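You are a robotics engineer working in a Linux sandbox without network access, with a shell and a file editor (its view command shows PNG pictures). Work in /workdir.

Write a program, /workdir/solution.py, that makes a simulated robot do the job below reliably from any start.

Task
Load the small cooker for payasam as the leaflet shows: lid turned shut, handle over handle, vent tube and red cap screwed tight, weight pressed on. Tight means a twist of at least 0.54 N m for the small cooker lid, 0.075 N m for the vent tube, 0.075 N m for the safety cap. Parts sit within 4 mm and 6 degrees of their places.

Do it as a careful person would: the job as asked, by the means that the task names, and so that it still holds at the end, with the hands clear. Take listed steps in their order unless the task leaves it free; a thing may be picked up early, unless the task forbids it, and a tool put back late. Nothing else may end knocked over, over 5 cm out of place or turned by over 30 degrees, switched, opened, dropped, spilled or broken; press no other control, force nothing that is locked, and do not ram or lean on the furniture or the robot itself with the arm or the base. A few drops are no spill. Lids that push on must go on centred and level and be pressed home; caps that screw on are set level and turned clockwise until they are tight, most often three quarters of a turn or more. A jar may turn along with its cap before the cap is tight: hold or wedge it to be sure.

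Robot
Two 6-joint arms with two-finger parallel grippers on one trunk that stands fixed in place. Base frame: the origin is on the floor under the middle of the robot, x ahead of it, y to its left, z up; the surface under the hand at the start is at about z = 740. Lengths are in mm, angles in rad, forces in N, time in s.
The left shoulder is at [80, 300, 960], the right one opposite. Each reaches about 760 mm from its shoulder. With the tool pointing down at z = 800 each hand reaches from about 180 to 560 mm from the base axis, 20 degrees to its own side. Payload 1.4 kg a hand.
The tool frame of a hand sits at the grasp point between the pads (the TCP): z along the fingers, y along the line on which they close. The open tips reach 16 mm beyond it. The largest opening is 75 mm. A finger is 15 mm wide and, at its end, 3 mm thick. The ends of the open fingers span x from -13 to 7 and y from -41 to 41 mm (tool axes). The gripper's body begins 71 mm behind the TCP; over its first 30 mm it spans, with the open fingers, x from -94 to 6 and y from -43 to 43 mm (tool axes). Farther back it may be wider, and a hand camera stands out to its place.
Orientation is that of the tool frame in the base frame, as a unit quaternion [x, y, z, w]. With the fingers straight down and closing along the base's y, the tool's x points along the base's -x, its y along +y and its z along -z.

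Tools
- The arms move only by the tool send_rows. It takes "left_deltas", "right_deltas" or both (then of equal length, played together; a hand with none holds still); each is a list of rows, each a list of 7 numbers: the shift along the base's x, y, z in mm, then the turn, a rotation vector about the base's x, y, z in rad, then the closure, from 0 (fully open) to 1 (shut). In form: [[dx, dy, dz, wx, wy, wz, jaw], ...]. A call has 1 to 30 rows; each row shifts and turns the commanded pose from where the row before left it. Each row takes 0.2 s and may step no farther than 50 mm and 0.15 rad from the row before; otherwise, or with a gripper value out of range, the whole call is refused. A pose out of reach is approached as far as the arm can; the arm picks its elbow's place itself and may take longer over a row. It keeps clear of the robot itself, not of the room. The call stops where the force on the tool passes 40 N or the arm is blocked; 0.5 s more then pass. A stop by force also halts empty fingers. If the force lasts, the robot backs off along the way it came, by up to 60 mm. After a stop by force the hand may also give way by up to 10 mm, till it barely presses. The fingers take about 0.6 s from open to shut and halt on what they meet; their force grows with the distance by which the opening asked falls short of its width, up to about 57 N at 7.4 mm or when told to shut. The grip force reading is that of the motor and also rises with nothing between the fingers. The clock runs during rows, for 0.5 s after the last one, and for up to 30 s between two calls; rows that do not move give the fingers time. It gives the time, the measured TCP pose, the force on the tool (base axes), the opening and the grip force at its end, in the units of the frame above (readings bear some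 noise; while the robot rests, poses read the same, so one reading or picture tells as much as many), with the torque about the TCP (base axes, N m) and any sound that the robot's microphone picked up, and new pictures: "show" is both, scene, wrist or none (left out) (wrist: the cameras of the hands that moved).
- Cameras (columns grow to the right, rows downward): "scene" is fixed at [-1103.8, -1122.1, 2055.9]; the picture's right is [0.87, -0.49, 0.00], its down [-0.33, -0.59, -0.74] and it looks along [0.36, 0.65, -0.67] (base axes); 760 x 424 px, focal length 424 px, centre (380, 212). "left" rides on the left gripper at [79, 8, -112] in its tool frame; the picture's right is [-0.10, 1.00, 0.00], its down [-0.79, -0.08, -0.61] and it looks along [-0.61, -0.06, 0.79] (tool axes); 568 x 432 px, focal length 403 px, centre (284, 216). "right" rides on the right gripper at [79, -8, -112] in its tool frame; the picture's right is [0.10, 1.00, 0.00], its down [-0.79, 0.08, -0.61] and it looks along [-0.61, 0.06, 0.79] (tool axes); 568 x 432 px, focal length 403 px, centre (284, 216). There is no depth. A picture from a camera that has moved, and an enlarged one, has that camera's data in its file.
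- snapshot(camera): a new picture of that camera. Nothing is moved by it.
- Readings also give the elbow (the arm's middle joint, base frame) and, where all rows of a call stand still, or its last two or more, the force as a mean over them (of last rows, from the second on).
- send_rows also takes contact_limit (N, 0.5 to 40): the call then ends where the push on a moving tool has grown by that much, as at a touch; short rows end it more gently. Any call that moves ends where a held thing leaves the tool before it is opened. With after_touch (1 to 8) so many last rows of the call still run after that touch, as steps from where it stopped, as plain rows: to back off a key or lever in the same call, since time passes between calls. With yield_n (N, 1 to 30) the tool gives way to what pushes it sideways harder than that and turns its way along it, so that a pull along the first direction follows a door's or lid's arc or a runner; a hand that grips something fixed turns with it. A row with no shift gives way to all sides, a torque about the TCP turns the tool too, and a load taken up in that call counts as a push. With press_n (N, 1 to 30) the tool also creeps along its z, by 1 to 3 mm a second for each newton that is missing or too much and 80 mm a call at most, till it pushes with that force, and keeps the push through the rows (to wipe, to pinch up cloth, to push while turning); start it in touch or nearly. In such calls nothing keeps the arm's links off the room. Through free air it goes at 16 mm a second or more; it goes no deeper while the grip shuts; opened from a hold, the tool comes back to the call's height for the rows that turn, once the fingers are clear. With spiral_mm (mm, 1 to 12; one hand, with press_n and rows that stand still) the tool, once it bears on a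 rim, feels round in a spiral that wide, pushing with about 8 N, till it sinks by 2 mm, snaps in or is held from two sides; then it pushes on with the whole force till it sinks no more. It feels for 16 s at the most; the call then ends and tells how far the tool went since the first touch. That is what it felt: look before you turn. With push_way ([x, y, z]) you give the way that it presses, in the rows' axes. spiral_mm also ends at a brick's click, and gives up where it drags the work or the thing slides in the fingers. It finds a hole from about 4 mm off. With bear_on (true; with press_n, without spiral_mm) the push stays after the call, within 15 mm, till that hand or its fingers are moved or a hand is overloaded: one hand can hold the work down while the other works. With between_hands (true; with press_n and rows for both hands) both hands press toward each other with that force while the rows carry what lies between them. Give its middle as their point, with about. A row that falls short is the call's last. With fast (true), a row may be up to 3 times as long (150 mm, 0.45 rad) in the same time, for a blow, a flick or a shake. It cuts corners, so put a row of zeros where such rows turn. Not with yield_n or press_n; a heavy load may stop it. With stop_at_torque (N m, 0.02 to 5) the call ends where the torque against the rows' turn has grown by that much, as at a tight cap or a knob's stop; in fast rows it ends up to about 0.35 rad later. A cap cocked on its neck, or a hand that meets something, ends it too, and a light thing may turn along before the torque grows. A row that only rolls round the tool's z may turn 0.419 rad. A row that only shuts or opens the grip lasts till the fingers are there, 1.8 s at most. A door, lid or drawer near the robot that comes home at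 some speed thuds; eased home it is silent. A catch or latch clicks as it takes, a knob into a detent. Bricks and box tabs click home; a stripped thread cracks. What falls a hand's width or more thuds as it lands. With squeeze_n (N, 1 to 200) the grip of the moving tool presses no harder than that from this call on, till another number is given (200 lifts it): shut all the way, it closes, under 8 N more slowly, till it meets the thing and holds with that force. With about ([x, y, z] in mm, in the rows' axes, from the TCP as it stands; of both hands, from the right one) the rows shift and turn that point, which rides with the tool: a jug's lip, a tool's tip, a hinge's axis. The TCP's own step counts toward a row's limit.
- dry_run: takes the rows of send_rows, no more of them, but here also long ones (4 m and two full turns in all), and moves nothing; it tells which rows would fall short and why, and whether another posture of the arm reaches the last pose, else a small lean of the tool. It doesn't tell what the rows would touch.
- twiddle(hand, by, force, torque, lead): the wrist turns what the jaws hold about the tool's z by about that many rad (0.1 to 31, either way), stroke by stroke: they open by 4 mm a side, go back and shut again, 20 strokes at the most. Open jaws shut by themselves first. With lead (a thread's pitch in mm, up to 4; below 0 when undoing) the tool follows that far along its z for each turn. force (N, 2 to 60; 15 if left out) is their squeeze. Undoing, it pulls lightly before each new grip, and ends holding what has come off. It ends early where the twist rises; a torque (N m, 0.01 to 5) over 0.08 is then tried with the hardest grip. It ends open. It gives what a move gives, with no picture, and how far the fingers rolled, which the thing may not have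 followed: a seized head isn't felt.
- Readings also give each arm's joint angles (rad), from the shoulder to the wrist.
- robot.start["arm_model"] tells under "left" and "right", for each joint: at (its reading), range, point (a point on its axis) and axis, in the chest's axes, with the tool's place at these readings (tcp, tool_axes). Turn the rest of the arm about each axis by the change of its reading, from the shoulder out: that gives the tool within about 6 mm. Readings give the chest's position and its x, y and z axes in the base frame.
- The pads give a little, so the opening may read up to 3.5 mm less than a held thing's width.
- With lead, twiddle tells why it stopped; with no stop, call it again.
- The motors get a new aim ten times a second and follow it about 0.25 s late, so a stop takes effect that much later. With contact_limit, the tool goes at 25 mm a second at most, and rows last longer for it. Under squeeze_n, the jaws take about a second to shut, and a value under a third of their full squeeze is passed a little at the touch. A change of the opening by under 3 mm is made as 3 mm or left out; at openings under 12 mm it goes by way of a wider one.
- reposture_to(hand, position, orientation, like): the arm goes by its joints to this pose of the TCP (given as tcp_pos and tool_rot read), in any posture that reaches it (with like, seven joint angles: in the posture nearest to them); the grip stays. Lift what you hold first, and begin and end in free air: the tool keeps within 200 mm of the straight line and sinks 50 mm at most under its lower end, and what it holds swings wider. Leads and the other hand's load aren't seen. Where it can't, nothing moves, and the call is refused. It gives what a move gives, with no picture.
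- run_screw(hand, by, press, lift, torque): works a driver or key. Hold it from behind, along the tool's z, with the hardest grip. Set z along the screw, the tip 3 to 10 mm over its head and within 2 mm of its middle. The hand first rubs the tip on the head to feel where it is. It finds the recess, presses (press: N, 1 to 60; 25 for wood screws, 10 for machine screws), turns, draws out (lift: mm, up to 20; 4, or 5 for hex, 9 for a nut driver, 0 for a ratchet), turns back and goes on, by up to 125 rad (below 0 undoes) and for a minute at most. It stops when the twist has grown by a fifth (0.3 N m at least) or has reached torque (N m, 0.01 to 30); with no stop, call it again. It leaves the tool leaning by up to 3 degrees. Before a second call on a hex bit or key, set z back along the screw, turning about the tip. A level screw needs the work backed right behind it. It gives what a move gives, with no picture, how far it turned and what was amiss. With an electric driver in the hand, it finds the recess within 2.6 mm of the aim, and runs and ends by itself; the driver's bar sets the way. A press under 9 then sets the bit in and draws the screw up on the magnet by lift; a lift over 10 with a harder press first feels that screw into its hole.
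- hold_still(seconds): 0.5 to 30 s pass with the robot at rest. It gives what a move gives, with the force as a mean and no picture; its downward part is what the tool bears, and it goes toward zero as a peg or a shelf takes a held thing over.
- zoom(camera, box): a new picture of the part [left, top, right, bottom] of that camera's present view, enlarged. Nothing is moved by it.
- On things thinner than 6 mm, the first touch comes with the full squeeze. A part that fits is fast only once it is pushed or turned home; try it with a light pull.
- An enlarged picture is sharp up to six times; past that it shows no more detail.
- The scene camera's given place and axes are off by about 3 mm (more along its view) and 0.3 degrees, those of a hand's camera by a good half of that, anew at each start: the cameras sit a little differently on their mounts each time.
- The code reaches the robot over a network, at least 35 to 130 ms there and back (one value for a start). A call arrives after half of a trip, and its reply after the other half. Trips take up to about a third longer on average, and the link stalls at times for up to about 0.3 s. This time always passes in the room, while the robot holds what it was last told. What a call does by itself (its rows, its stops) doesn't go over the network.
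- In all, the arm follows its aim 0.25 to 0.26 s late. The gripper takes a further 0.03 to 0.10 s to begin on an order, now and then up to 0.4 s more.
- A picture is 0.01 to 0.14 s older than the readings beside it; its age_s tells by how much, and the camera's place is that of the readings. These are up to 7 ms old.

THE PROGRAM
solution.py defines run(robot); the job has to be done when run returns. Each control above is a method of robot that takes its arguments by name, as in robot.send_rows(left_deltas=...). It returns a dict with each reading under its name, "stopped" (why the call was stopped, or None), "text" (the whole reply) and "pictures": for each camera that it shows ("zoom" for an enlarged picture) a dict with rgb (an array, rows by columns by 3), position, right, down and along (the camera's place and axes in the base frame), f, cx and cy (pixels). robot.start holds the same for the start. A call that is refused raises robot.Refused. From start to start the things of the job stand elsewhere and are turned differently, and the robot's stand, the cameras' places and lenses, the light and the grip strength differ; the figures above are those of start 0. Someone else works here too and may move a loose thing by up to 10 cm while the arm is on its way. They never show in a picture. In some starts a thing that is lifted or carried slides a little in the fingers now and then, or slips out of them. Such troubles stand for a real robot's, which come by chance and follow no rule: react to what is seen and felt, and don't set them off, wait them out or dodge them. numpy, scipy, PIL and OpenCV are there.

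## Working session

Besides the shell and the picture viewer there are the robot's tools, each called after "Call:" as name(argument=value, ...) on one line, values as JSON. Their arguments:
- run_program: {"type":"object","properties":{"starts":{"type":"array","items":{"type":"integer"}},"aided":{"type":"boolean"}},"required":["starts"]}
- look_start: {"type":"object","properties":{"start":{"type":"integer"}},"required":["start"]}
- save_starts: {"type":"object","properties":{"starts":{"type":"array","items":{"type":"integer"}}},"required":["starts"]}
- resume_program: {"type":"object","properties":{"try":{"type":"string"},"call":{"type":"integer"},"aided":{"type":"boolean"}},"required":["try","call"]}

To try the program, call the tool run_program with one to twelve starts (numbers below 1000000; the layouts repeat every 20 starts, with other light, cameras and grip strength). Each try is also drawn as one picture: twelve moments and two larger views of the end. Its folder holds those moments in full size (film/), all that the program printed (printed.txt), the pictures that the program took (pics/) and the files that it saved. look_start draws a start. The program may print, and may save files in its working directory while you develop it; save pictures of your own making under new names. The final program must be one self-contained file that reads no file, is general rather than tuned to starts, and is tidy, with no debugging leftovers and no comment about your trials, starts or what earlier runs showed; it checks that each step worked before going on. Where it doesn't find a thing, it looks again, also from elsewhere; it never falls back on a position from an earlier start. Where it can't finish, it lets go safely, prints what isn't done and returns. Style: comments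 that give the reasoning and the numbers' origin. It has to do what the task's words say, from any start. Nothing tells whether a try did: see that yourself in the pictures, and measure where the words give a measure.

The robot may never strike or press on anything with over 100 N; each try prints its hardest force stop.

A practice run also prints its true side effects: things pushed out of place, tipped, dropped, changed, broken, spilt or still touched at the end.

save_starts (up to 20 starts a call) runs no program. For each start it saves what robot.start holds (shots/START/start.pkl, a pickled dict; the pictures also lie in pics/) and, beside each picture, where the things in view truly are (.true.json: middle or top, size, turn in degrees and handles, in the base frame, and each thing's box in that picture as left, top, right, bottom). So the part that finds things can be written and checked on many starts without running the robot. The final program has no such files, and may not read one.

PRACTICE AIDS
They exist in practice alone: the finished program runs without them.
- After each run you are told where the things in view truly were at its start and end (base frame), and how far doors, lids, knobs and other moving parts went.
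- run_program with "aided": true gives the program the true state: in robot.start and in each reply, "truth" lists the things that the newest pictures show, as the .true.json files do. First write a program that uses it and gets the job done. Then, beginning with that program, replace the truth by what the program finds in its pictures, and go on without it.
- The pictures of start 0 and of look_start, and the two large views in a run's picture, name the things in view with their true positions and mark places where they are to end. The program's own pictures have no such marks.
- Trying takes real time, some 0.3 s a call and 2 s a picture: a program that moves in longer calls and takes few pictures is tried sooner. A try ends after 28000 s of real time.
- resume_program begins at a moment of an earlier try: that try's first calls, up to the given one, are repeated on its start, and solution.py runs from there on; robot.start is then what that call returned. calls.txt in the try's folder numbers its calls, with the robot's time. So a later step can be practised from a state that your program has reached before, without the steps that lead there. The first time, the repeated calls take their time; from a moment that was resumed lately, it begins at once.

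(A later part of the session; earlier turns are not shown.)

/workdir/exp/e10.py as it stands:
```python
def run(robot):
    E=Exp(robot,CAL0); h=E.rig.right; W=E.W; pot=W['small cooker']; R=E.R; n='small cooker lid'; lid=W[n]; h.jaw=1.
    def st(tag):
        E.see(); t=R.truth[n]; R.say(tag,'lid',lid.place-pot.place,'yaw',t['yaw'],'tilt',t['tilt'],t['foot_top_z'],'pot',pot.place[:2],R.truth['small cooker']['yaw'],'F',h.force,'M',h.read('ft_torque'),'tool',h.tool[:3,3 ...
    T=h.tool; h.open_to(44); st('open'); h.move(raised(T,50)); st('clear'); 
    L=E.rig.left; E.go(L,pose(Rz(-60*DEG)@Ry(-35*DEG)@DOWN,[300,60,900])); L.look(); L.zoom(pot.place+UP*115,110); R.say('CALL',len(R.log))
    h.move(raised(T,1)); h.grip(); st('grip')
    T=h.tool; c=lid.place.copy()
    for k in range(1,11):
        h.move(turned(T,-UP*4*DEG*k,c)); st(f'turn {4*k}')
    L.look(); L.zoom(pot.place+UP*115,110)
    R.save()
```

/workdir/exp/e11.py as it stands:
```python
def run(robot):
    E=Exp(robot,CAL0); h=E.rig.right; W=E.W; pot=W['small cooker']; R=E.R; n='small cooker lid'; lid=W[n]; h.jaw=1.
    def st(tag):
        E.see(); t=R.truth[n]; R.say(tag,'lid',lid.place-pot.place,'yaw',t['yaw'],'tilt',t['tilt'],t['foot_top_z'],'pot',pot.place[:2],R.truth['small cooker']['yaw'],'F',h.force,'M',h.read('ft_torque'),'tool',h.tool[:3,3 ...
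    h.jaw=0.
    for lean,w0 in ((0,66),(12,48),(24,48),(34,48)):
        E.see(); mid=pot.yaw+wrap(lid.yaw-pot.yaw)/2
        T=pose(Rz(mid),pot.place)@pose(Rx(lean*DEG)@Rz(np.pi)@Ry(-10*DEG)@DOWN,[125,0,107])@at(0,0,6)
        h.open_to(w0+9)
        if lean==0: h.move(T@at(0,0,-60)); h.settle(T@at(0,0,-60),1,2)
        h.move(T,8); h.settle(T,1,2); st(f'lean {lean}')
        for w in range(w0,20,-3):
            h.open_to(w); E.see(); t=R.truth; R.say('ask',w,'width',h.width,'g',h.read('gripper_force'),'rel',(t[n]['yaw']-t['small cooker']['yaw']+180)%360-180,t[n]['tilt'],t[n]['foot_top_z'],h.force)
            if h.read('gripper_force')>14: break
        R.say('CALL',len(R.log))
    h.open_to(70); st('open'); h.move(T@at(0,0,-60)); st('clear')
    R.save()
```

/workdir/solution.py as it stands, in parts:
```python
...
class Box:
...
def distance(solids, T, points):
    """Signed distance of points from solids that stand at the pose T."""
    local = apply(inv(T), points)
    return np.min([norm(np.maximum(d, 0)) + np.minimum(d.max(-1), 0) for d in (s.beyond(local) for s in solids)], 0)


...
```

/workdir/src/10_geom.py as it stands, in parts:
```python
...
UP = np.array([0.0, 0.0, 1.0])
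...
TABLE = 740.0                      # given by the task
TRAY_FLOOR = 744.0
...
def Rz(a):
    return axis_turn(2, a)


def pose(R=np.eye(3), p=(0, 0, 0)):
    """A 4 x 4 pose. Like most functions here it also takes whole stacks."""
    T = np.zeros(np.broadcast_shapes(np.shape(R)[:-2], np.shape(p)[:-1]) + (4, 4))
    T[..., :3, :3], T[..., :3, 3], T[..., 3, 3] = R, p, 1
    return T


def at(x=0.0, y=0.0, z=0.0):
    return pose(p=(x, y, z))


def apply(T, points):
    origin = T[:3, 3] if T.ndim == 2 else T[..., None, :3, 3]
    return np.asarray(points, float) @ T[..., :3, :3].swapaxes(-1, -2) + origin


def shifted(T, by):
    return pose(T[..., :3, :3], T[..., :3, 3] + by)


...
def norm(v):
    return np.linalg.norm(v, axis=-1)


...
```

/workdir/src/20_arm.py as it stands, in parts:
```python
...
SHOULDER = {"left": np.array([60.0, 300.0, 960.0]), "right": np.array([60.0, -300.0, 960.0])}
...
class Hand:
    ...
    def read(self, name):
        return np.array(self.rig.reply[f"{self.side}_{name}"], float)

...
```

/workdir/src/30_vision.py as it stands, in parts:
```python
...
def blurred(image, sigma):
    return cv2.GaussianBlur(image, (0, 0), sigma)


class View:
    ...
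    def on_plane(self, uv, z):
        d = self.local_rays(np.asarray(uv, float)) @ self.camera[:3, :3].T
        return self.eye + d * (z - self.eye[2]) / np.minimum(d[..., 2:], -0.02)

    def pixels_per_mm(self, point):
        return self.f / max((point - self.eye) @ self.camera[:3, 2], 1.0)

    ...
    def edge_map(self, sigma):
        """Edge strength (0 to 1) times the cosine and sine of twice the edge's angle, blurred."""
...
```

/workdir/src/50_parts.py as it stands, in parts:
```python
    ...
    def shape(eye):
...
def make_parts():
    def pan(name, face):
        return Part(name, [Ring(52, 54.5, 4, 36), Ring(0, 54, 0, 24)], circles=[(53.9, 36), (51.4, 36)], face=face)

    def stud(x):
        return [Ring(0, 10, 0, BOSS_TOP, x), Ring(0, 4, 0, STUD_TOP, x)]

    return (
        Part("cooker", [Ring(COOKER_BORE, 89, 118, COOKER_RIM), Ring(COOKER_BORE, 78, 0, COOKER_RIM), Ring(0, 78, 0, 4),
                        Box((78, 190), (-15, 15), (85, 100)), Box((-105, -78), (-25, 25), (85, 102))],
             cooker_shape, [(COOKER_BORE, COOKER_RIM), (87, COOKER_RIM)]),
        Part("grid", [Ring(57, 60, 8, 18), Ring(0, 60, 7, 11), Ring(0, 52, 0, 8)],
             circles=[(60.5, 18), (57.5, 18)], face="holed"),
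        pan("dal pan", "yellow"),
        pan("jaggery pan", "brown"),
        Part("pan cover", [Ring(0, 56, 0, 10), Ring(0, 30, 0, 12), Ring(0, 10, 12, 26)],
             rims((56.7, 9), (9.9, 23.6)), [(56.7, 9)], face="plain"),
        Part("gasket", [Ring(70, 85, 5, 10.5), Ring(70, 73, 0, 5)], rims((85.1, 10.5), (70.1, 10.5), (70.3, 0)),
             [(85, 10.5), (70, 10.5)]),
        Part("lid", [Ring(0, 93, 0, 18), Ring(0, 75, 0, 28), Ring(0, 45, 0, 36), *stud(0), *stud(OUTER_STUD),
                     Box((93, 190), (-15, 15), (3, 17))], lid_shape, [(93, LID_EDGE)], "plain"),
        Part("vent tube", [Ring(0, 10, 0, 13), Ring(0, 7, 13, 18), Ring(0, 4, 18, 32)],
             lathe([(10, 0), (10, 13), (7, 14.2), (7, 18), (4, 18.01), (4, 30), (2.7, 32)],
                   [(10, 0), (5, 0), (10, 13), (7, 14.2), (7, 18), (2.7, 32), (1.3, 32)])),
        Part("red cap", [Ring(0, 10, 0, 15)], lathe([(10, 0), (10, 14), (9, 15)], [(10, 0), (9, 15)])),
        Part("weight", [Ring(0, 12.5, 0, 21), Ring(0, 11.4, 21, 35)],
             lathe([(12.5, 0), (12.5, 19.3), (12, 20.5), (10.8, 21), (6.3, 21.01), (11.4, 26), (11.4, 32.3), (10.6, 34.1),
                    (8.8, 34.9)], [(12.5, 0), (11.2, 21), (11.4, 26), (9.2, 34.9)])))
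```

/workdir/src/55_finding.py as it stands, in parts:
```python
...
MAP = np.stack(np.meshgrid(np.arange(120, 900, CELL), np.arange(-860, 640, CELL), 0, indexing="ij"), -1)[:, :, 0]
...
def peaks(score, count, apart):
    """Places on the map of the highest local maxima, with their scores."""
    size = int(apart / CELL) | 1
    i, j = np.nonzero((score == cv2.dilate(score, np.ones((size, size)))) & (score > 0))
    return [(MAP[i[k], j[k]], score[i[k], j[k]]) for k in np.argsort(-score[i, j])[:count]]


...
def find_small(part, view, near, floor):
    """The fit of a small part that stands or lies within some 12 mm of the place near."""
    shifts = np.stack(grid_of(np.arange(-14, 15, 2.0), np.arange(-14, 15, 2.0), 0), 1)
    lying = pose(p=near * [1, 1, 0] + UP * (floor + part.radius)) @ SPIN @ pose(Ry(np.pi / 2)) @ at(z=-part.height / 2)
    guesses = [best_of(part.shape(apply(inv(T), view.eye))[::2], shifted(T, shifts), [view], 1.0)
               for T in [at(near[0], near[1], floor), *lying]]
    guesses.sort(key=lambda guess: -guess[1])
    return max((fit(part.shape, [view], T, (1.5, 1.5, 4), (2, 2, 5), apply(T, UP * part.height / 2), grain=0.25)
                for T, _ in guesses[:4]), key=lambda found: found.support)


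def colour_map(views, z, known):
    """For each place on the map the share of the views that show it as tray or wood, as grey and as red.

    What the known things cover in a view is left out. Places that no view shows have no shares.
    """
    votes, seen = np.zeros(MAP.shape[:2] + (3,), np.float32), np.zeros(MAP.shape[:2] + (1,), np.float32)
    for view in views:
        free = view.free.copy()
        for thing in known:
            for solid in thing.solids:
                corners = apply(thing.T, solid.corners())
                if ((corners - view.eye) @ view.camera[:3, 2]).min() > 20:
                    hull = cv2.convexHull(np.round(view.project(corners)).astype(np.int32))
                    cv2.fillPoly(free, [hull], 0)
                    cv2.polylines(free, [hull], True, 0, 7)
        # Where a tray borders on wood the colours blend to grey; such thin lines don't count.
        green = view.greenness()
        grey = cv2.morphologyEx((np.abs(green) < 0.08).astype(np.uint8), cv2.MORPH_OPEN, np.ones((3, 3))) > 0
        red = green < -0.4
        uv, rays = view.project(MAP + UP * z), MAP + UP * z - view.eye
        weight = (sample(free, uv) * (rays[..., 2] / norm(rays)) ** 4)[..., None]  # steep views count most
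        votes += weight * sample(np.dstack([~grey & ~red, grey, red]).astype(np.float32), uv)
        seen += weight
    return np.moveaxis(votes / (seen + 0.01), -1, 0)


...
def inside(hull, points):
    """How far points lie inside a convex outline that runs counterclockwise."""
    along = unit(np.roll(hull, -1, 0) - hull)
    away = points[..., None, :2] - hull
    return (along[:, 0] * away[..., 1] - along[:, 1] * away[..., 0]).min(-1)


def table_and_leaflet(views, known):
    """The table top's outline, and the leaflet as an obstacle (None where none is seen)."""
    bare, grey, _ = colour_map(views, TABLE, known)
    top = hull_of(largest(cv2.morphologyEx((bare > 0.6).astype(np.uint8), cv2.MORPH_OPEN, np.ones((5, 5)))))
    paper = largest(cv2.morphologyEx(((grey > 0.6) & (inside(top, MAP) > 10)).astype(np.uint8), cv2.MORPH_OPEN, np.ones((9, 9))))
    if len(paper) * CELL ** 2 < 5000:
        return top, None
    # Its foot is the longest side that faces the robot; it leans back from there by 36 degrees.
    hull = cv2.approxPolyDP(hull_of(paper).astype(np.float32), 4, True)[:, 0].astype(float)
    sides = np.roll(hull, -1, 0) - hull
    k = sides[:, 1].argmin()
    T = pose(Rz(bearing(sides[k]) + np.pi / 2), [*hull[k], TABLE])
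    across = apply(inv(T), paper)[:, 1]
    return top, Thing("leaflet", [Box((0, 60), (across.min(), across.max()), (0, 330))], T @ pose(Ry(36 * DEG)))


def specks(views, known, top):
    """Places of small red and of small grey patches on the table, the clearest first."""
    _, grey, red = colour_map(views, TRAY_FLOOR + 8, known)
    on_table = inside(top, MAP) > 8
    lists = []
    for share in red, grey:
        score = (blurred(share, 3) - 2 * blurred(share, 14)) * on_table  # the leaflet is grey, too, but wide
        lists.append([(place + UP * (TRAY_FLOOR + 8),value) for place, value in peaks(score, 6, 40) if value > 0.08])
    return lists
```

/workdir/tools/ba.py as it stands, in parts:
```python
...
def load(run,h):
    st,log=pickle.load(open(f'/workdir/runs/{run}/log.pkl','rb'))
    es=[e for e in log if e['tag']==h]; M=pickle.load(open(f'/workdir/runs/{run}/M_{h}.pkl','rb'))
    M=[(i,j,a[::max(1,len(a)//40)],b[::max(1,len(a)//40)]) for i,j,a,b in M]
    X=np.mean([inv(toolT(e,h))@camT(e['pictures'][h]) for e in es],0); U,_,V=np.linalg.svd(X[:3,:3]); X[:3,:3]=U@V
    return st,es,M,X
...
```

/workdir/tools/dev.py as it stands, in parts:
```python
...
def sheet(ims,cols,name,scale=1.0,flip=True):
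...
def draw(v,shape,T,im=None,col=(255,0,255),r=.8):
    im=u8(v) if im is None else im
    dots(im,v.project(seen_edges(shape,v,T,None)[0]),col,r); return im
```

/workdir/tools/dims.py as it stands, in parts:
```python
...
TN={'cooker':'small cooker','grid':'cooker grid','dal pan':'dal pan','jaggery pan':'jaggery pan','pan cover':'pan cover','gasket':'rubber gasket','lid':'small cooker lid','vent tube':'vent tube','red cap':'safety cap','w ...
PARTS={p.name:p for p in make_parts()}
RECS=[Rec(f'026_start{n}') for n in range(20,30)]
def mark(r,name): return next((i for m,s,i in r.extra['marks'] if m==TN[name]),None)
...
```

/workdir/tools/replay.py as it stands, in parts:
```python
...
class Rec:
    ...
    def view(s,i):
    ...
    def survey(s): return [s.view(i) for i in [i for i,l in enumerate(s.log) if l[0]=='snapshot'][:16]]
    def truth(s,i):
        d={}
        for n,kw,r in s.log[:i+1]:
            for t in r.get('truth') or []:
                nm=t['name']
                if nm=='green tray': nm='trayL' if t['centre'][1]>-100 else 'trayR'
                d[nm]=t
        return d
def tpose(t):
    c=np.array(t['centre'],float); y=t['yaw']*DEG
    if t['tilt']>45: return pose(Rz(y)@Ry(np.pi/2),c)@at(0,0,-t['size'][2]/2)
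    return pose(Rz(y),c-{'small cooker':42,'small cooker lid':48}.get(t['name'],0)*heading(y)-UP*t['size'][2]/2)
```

View /workdir/pics/a.png

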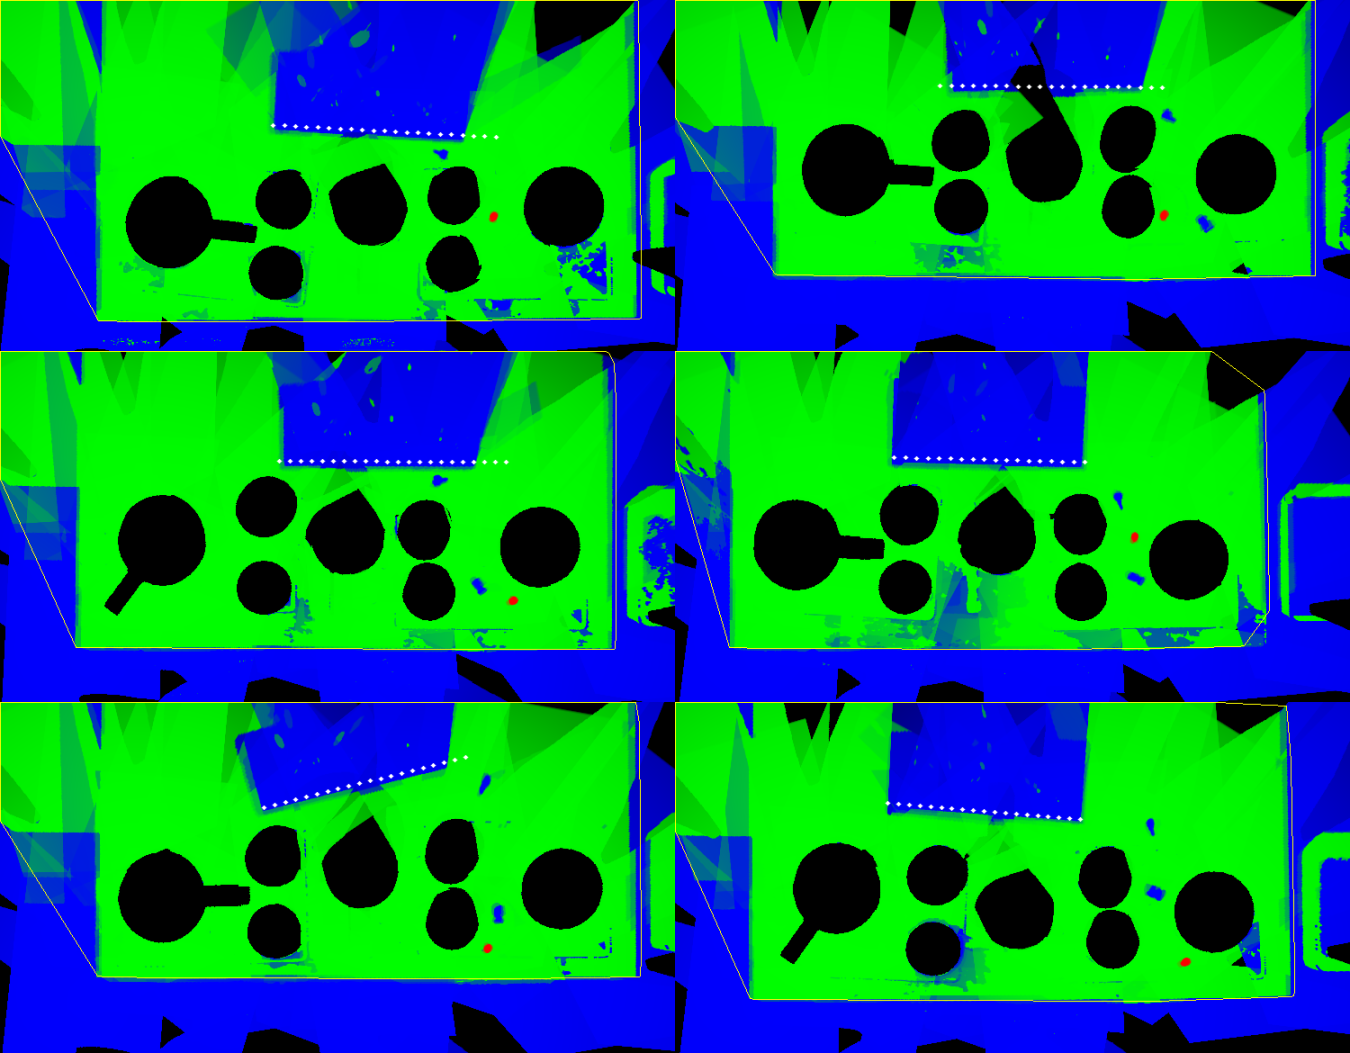

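```bash
cd /workdir && python3 - <<'E'
s=open('src/55_finding.py').read()
s=s.replace('''the share of the views that show it as tray or wood, as grey and as red.

    What the known things cover in a view is left out. Places that no view shows have no shares.
    """
    votes, seen = np.zeros(MAP.shape[:2] + (3,), np.float32)''','''the shares of the views that show it coloured, grey, glinting and red.

    What the known things cover in a view is left out. Places that no view shows have no shares.
    """
    votes, seen = np.zeros(MAP.shape[:2] + (4,), np.float32)''')
s=s.replace('''        red = green < -0.4
''','''        # Glare on the table is grey, too, but smooth; a small steel part has light next to dark.
        light, size = blurred(view.rgb.sum(2), 0.7), int(8 * view.pixels_per_mm(view.on_plane(view.centre, z))) | 1
        glinting = grey & (cv2.erode(light, np.ones((size, size))) < 0.65 * cv2.dilate(light, np.ones((size, size))))
''').replace("np.dstack([~grey & ~red, grey, red])","np.dstack([~grey, grey, glinting, green < -0.4])")
s=s.replace("bare, grey, _ = colour_map(views, TABLE, known)","coloured, grey, _, _ = colour_map(views, TABLE, known)").replace("(bare > 0.6)","(coloured > 0.6)")
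s=s.replace("int(8 * view.pixels_per_mm(view.on_plane(view.centre, z))) | 1","int(8 * view.f / (view.eye[2] - z)) | 1")
s=s[:s.index('def specks')]+'''def specks(part, views, known, top, leaflet):
    """Places within reach where a small part may be, the likeliest first."""
    share = colour_map(views, TRAY_FLOOR + 8, known)[3 if part.face == "red" else 2]
    share *= (inside(top, MAP) > 10) & (np.minimum(*(norm((MAP - point)[..., :2]) for point in SHOULDER.values())) < 760)
    if leaflet:
        share *= distance([Box((-10, 400), (leaflet.solids[0].low[1] - 10, leaflet.solids[0].high[1] + 10), (-9, 9))],
                          pose(Rz(leaflet.yaw), leaflet.place), MAP + UP * TABLE) > 0
    return [(place + UP * (TRAY_FLOOR + 8),score) for place, score in peaks(blurred(share, 3), 8, 40) if score > 0.08]
'''
s=s.replace("at(z=-part.height / 2)\n    guesses","at(z=-0.35 * part.height)\n    guesses")
open('src/55_finding.py','w').write(s)
s=open('src/50_parts.py').read()
s=s.replace("[(10, 0), (9, 15)])),","[(10, 0), (9, 15)]), face=\"red\"),")
open('src/50_parts.py','w').write(s)
E
cat > /tmp/a.py <<'E'
import sys; sys.path.insert(0,'/workdir/tools')
from dims import *
ims=[]
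for r in RECS:
    V=r.survey(); tr=r.truth(38); s=''; known=[]
    for nm,p in PARTS.items():
        if not p.small: p.T=shifted(tpose(tr[TN[nm]]),[2,2,0]); known.append(p)
    top,leaf=table_and_leaflet(V,known); S=[specks(PARTS[n],V,known,top,leaf) for n in('red cap','weight')]
    nms=('vent tube','weight','red cap'); C=np.array([tr[TN[n]]['centre'] for n in nms])
    print([[ (nms[norm(C-p).argmin()][0]+f' {norm((C-p)[:,:2]).min():.0f}' if norm(C-p).min()<25 else str(p[:2]))+f' {v:.2f}' for p,v in L] for L in S])
    t0=time.time()
    for nm in nms:
        i=mark(r,nm); v=r.view(i+1); c=np.array(r.truth(i)[TN[nm]]['centre'])+[3,-4,0]
        F={n:find_small(PARTS[n],v,c,742) for n in nms}
        s+=f' | {nm[0]}: '+' '.join(f'{F[n].support:.2f}' for n in nms)+f' {apply(F[nm].T,UP*PARTS[nm].height/2)-c+[3,-4,0]}'
    print('     ',s,round((time.time()-t0)/9,1))
E
time python3 /tmp/a.py
```

```text
[['r 3 0.74'], ['w 7 0.85', 'v 8 0.75', '[476. 436.] 0.63', '[ 634. -766.] 0.63', '[294. 438.] 0.51', '[250. -18.] 0.50', '[572. 434.] 0.47', '[758. 418.] 0.46']]
       | v: 0.81 0.12 0.42 [-0.43 -0.97 -0.1 ] | w: 0.30 0.58 0.52 [-1.49 -5.19  3.21] | r: 0.11 0.07 0.53 [-0.17 -2.53  1.67] 0.4
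[['r 4 0.74'], ['w 3 0.83', 'v 3 0.80', '[468. 432.] 0.68', '[ 690. -210.] 0.62', '[ 618. -768.] 0.50', '[388. 434.] 0.47', '[612. 430.] 0.45', '[614. 484.] 0.44']]
       | v: 0.72 0.17 0.27 [-3.41 -3.33 -0.56] | w: 0.20 0.77 0.52 [-0.25  1.76  4.1 ] | r: 0.24 0.13 0.57 [ 0.92 -0.1  -3.13] 0.4
[['r 3 0.74'], ['v 7 0.84', 'w 4 0.78', '[ 638. -150.] 0.53', '[342.   0.] 0.44', '[594. 486.] 0.43', '[594. 510.] 0.40', '[594. 584.] 0.39', '[ 290. -664.] 0.30']]
       | v: 0.56 0.15 0.48 [-0.55 -1.36  1.35] | w: 0.33 0.68 0.40 [-2.14  0.29  3.07] | r: 0.14 0.25 0.87 [-2.19  0.65  4.06] 0.4
[['r 1 0.68'], ['v 13 0.74', 'w 8 0.74', '[594. 568.] 0.54', '[594. 540.] 0.53', '[640. -88.] 0.48', '[646. 144.] 0.44', '[356.  -6.] 0.42', '[626. 544.] 0.34']]
       | v: 0.17 0.32 0.28 [10.14  6.82  3.07] | w: 0.18 0.70 0.45 [ 1.78 -0.61  3.  ] | r: 0.16 0.13 0.27 [ 2.35  1.99 -0.7 ] 0.5
[['r 1 0.71'], ['w 9 0.87', 'v 4 0.78', '[490. 440.] 0.63', '[ 586. -768.] 0.58', '[ 704. -178.] 0.56', '[604. 436.] 0.51', '[334.  -2.] 0.49', '[392. 442.] 0.47']]
       | v: 0.65 0.09 0.12 [ 0.98 -3.36  2.63] | w: 0.31 0.35 0.27 [ 9.14 -0.7   0.62] | r: 0.17 0.15 0.58 [ 1.   -1.78  0.74] 0.4
[['r 4 0.74'], ['w 8 0.91', '[380.   2.] 0.77', 'v 10 0.76', '[658. 156.] 0.58', '[638. -76.] 0.49', '[286.  54.] 0.44', '[598. 600.] 0.42', '[596. 518.] 0.41']]
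       | v: 0.74 0.09 0.23 [6.   0.09 3.06] | w: 0.20 0.28 0.39 [7.14 5.69 2.16] | r: 0.13 0.15 0.39 [ 3.68 -6.88 -0.21] 0.4
[['r 1 0.74'], ['w 12 0.89', 'v 7 0.87', '[474. 436.] 0.64', '[ 636. -186.] 0.51', '[298.  10.] 0.49', '[370. 440.] 0.49', '[ 306. -706.] 0.49', '[ 624. -772.] 0.47']]
       | v: 0.46 0.24 0.37 [ 0.7  -4.45  1.89] | w: 0.19 0.70 0.29 [-0.28 -2.38  3.41] | r: 0.29 0.21 1.00 [-0.56 -3.84  4.83] 0.4
[['r 3 0.74'], ['w 9 0.79', 'v 3 0.77', '[ 696. -142.] 0.65', '[610. 590.] 0.58', '[608. 486.] 0.56', '[610. 512.] 0.56', '[ 696. -350.] 0.50', '[ 696. -298.] 0.41']]
       | v: 0.78 0.12 0.44 [1.31 0.12 2.17] | w: 0.18 0.76 0.31 [3.96 0.61 4.12] | r: 0.15 0.18 0.65 [3.02 1.15 3.77] 0.4
[['r 4 0.76'], ['w 1 0.88', 'v 5 0.78', '[ 698. -152.] 0.53', '[624.   8.] 0.45', '[610. 514.] 0.42', '[612. 576.] 0.40', '[584.   8.] 0.39', '[690.  78.] 0.37']]
       | v: 0.69 0.09 0.66 [3.28 2.78 2.77] | w: 0.24 0.72 0.26 [ 0.65 -0.59  1.72] | r: 0.13 0.12 0.69 [ 3.67 -0.48  4.06] 0.4
[['r 2 0.79'], ['w 13 0.84', 'v 10 0.78', '[476. 438.] 0.62', '[308. 438.] 0.51', '[ 644. -186.] 0.51', '[580. 436.] 0.51', '[ 620. -770.] 0.49', '[796. 422.] 0.42']]
       | v: 0.71 0.10 0.42 [ 2.9  -0.47  3.16] | w: 0.18 0.77 0.47 [ 0.96 -1.46  2.05] | r: 0.27 0.41 0.64 [-0.39 -1.17  1.54] 0.5
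real	1m14.195s
user	1m15.005s
sys	0m1.012s
```

```bash
cd /workdir && cat > /tmp/a.py <<'E'
import sys; sys.path.insert(0,'/workdir/tools')
from dims import *
ims=[]
for k,nm in((3,'vent tube'),(4,'weight'),(5,'weight'),(3,'red cap')):
    r=RECS[k]; i=mark(r,nm); v=r.view(i+1); c=np.array(r.truth(i)[TN[nm]]['centre'])+[3,-4,0]
    f=find_small(PARTS[nm],v,c,742); ims.append(draw(v,PARTS[nm].shape,f.T)); ims.append(np.repeat(norm(v.edge_map(.5))[...,None],3,2)*255)
sheet(ims,4,'a',.62)
E
time python3 /tmp/a.py
```

```text
real	0m2.816s
user	0m2.737s
sys	0m0.293s
```

View /workdir/pics/a.png

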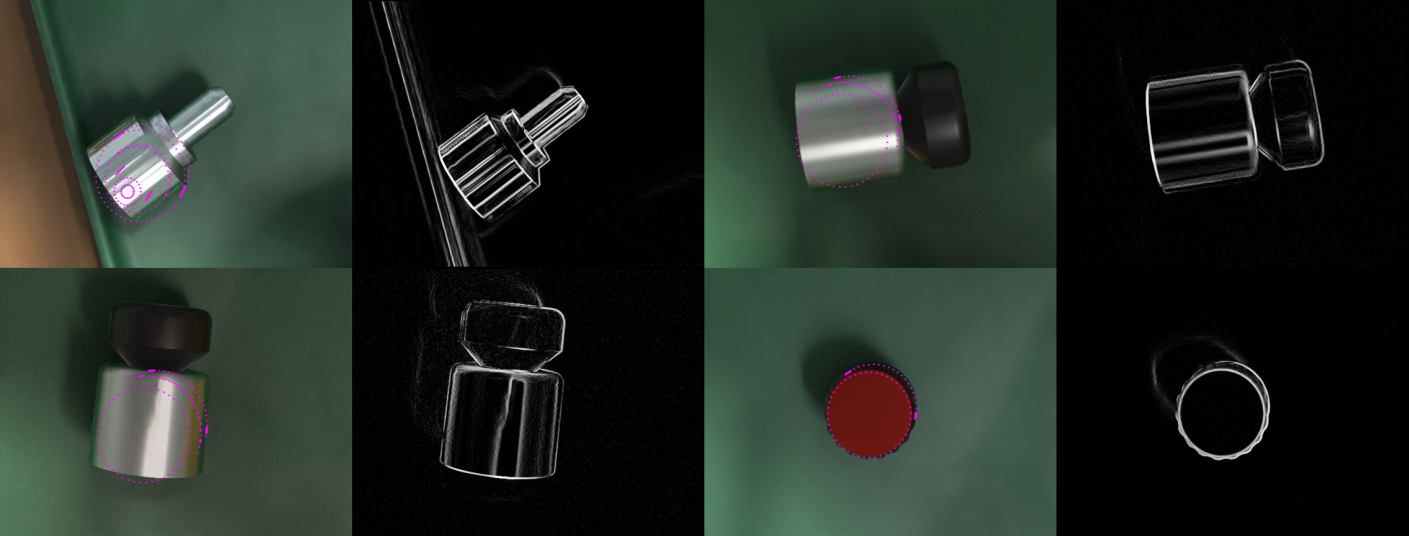

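```bash
cd /workdir && cat > /tmp/a.py <<'E'
import sys; sys.path.insert(0,'/workdir/tools')
from dev import *
st,log,ex=pickle.load(open('runs/025_start0/log.pkl','rb'))
ims=[r['pictures']['zoom']['rgb'] for n,kw,r in log if n=='zoom']
st,log,ex=pickle.load(open('runs/022_start0/log.pkl','rb'))
im=log[39][2]['pictures']['right']['rgb']; ims.append(cv2.resize(im[115:187,10:105],(568,432),interpolation=cv2.INTER_CUBIC))
sheet([i*1.3 for i in ims],2,'a',1.2)
E
time python3 /tmp/a.py
```

```text
real	0m0.682s
user	0m0.659s
sys	0m0.193s
```

View /workdir/pics/a.png

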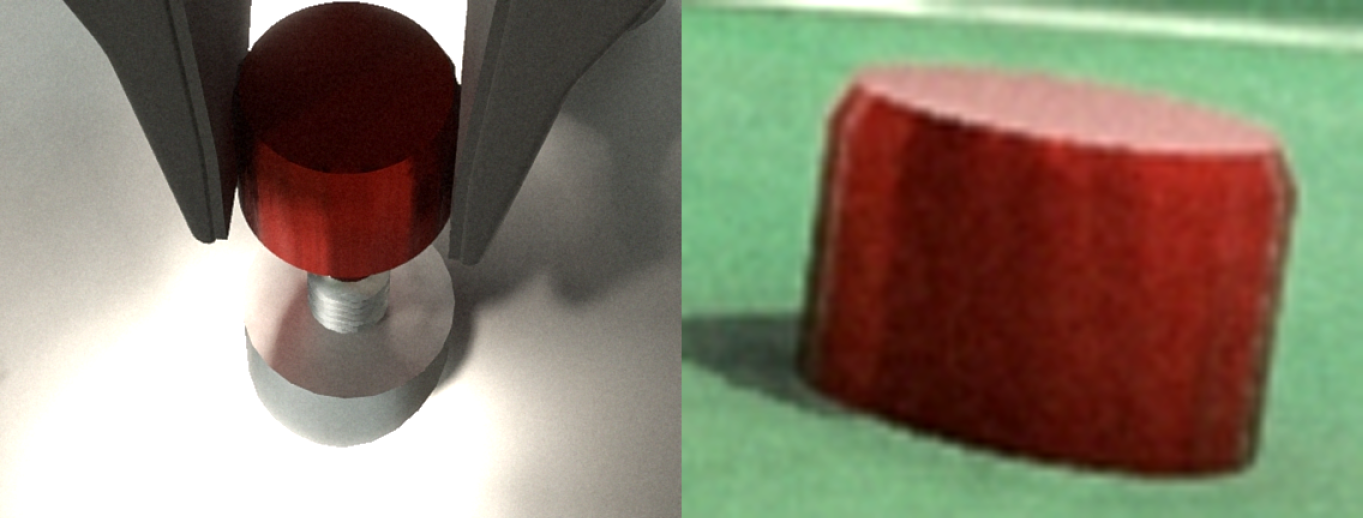

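```bash
cd /workdir && sed -i 's/lathe(\[(10, 0), (10, 14), (9, 15)\]/lathe([(10, 0), (10, 12.5), (9, 15)]/' src/50_parts.py && cat exp/e6.py exp/e7.py exp/e10.py exp/e11.py | grep -v "^def run\|W\[n\].T=None" | cut -c1-330
```

```text
def ringmove(E,h,name,r,top,depth,foot,z0,rho,taus=(15,20,25),squeeze=200,dz=0,off=(0,0)):
    W=E.W; R=E.R; t=W[name]; pot=W['small cooker']; best=(-np.inf,); ph=np.arange(0,360,10)*DEG
    for flip in(1,-1):
        for tau in taus:
            G=pinch(r,top,depth,tau*DEG,flip)
            P=t.T@pose(Rz(ph))@G; mp=merit(h,np.stack([P,raised(P,45)],1),E.obst(name),1,8,opening=24)
            O=pose(p=pot.place+UP*z0+[*off,0])@pose(Rz(ph))@turned(at(),[flip*rho*DEG,0,0],np.array([0,-flip*foot,0]))
            Q=O@G; up=pot.place[2]+122+12-O[0,2,3]
            mq=merit(h,np.stack([Q,raised(Q,max(up,30))],1),[pot,W['cooker leaflet']],-3,10,opening=6)
            if mp.max()+2*mq.max()>best[0]: best=(mp.max()+2*mq.max(),flip,tau,G,P[mp.argmax()],Q[mq.argmax()],max(up,30))
    m,flip,tau,G,P,Q,up=best; R.say(name,'plan',m,flip,tau,P[:3,3],Q[:3,3],'clear',clearance(h,Q[None],[pot],6))
    h.open_to(24); E.go(h,raised(P,45)); h.settle(raised(P,45),1,3); h.move(raised(P,14),10); h.settle(raised(P,14),.7,3); h.move(P,5); h.settle(P,1,2)
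    R.say('at pick',gap(P,h.tool)[0],h.force); w=h.grip(squeeze); R.say('grip',w,h.force,gap(P,h.tool)[0]); E.see(name)
    h.move(raised(P,45),8); h.settle(raised(P,45),1,2); E.see(name); R.say('lifted',h.width,h.force); h.look()
    load=apply(inv(G),t.corners); E.go(h,raised(Q,up),(name,),load,True); h.settle(raised(Q,up),1,3); h.look(); E.see(name)
    h.move(raised(Q,12),10); h.settle(raised(Q,12),.7,3); R.say('above',h.force); h.look(); E.see(name,cam=h.side)
    s=h.move(raised(Q,dz),2); R.say('down',s,gap(Q,h.tool)[0],h.force); E.see(name,cam=h.side)
    h.open_to(w+7); R.say('open',h.width,h.force); E.see(name,cam=h.side)
    h.move(raised(Q,up),10); h.look(); E.see(name,'small cooker',cam=h.side)
    E=Exp(robot,CAL0); h=E.rig.right
    ringmove(E,h,'cooker grid',58.5,18,6,50,4,13)
    ringmove(E,h,'dal pan',53.3,36,10.5,50,15,7)
    ringmove(E,h,'jaggery pan',53.3,36,10.5,50,47,3)
    E.park(h); E.R.save()
def ringmove(E,h,name,r,top,depth,foot,z0,rho,taus=(15,20,25),opening=24):
    W=E.W; t=W[name]; pot=W['small cooker']
    Gs=[pinch(r,top,depth,tau*DEG,flip) for flip in(1,-1) for tau in taus]
    def places(G):
        flip=np.sign(G[1,3]); return pose(p=pot.place+UP*z0)@SPIN@turned(at(),[flip*rho*DEG,0,0],np.array([0,-flip*foot,0]))
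    up=max(30,134-z0)
    G,P,Q=plan2(E,h,name,Gs,t.T@SPIN,places,opening,up,[pot,W['cooker leaflet']])
    pickup(E,h,name,P,opening); putdown(E,h,name,Q,G,up,z0)
    E=Exp(robot,CAL0); h=E.rig.right; W=E.W; pot=W['small cooker']
    ringmove(E,h,'cooker grid',58.5,18,5,50,6,13)
    ringmove(E,h,'dal pan',53.3,36,10.5,50,15,7)
    ringmove(E,h,'jaggery pan',53.3,36,10.5,50,47,3)
    n='pan cover'; Gs=[pose(Ry(-t*DEG)@DOWN,[0,0,20])@at(0,0,-9) for t in(10,20,30)]
    G,P,Q=plan2(E,h,n,Gs,W[n].T@SPIN,pose(p=pot.place+UP*78)@SPIN,40,60,[pot,W['cooker leaflet']])
    pickup(E,h,n,P,40); putdown(E,h,n,Q,G,60,78)
    ringmove(E,h,'rubber gasket',77.5,10.5,5,70,117,0,taus=(0,10,20),opening=34)
    E.park(h); E.R.save()
    E=Exp(robot,CAL0); h=E.rig.right; W=E.W; pot=W['small cooker']; R=E.R; n='small cooker lid'; lid=W[n]; h.jaw=1.
    def st(tag):
        E.see(); t=R.truth[n]; R.say(tag,'lid',lid.place-pot.place,'yaw',t['yaw'],'tilt',t['tilt'],t['foot_top_z'],'pot',pot.place[:2],R.truth['small cooker']['yaw'],'F',h.force,'M',h.read('ft_torque'),'tool',h.tool[:3,3])
    T=h.tool; h.open_to(44); st('open'); h.move(raised(T,50)); st('clear'); 
    L=E.rig.left; E.go(L,pose(Rz(-60*DEG)@Ry(-35*DEG)@DOWN,[300,60,900])); L.look(); L.zoom(pot.place+UP*115,110); R.say('CALL',len(R.log))
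    h.move(raised(T,1)); h.grip(); st('grip')
    T=h.tool; c=lid.place.copy()
    for k in range(1,11):
        h.move(turned(T,-UP*4*DEG*k,c)); st(f'turn {4*k}')
    L.look(); L.zoom(pot.place+UP*115,110)
    R.save()
    E=Exp(robot,CAL0); h=E.rig.right; W=E.W; pot=W['small cooker']; R=E.R; n='small cooker lid'; lid=W[n]; h.jaw=1.
    def st(tag):
        E.see(); t=R.truth[n]; R.say(tag,'lid',lid.place-pot.place,'yaw',t['yaw'],'tilt',t['tilt'],t['foot_top_z'],'pot',pot.place[:2],R.truth['small cooker']['yaw'],'F',h.force,'M',h.read('ft_torque'),'tool',h.tool[:3,3])
    h.jaw=0.
    for lean,w0 in ((0,66),(12,48),(24,48),(34,48)):
        E.see(); mid=pot.yaw+wrap(lid.yaw-pot.yaw)/2
        T=pose(Rz(mid),pot.place)@pose(Rx(lean*DEG)@Rz(np.pi)@Ry(-10*DEG)@DOWN,[125,0,107])@at(0,0,6)
        h.open_to(w0+9)
        if lean==0: h.move(T@at(0,0,-60)); h.settle(T@at(0,0,-60),1,2)
        h.move(T,8); h.settle(T,1,2); st(f'lean {lean}')
        for w in range(w0,20,-3):
            h.open_to(w); E.see(); t=R.truth; R.say('ask',w,'width',h.width,'g',h.read('gripper_force'),'rel',(t[n]['yaw']-t['small cooker']['yaw']+180)%360-180,t[n]['tilt'],t[n]['foot_top_z'],h.force)
            if h.read('gripper_force')>14: break
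        R.say('CALL',len(R.log))
    h.open_to(70); st('open'); h.move(T@at(0,0,-60)); st('clear')
    R.save()
```

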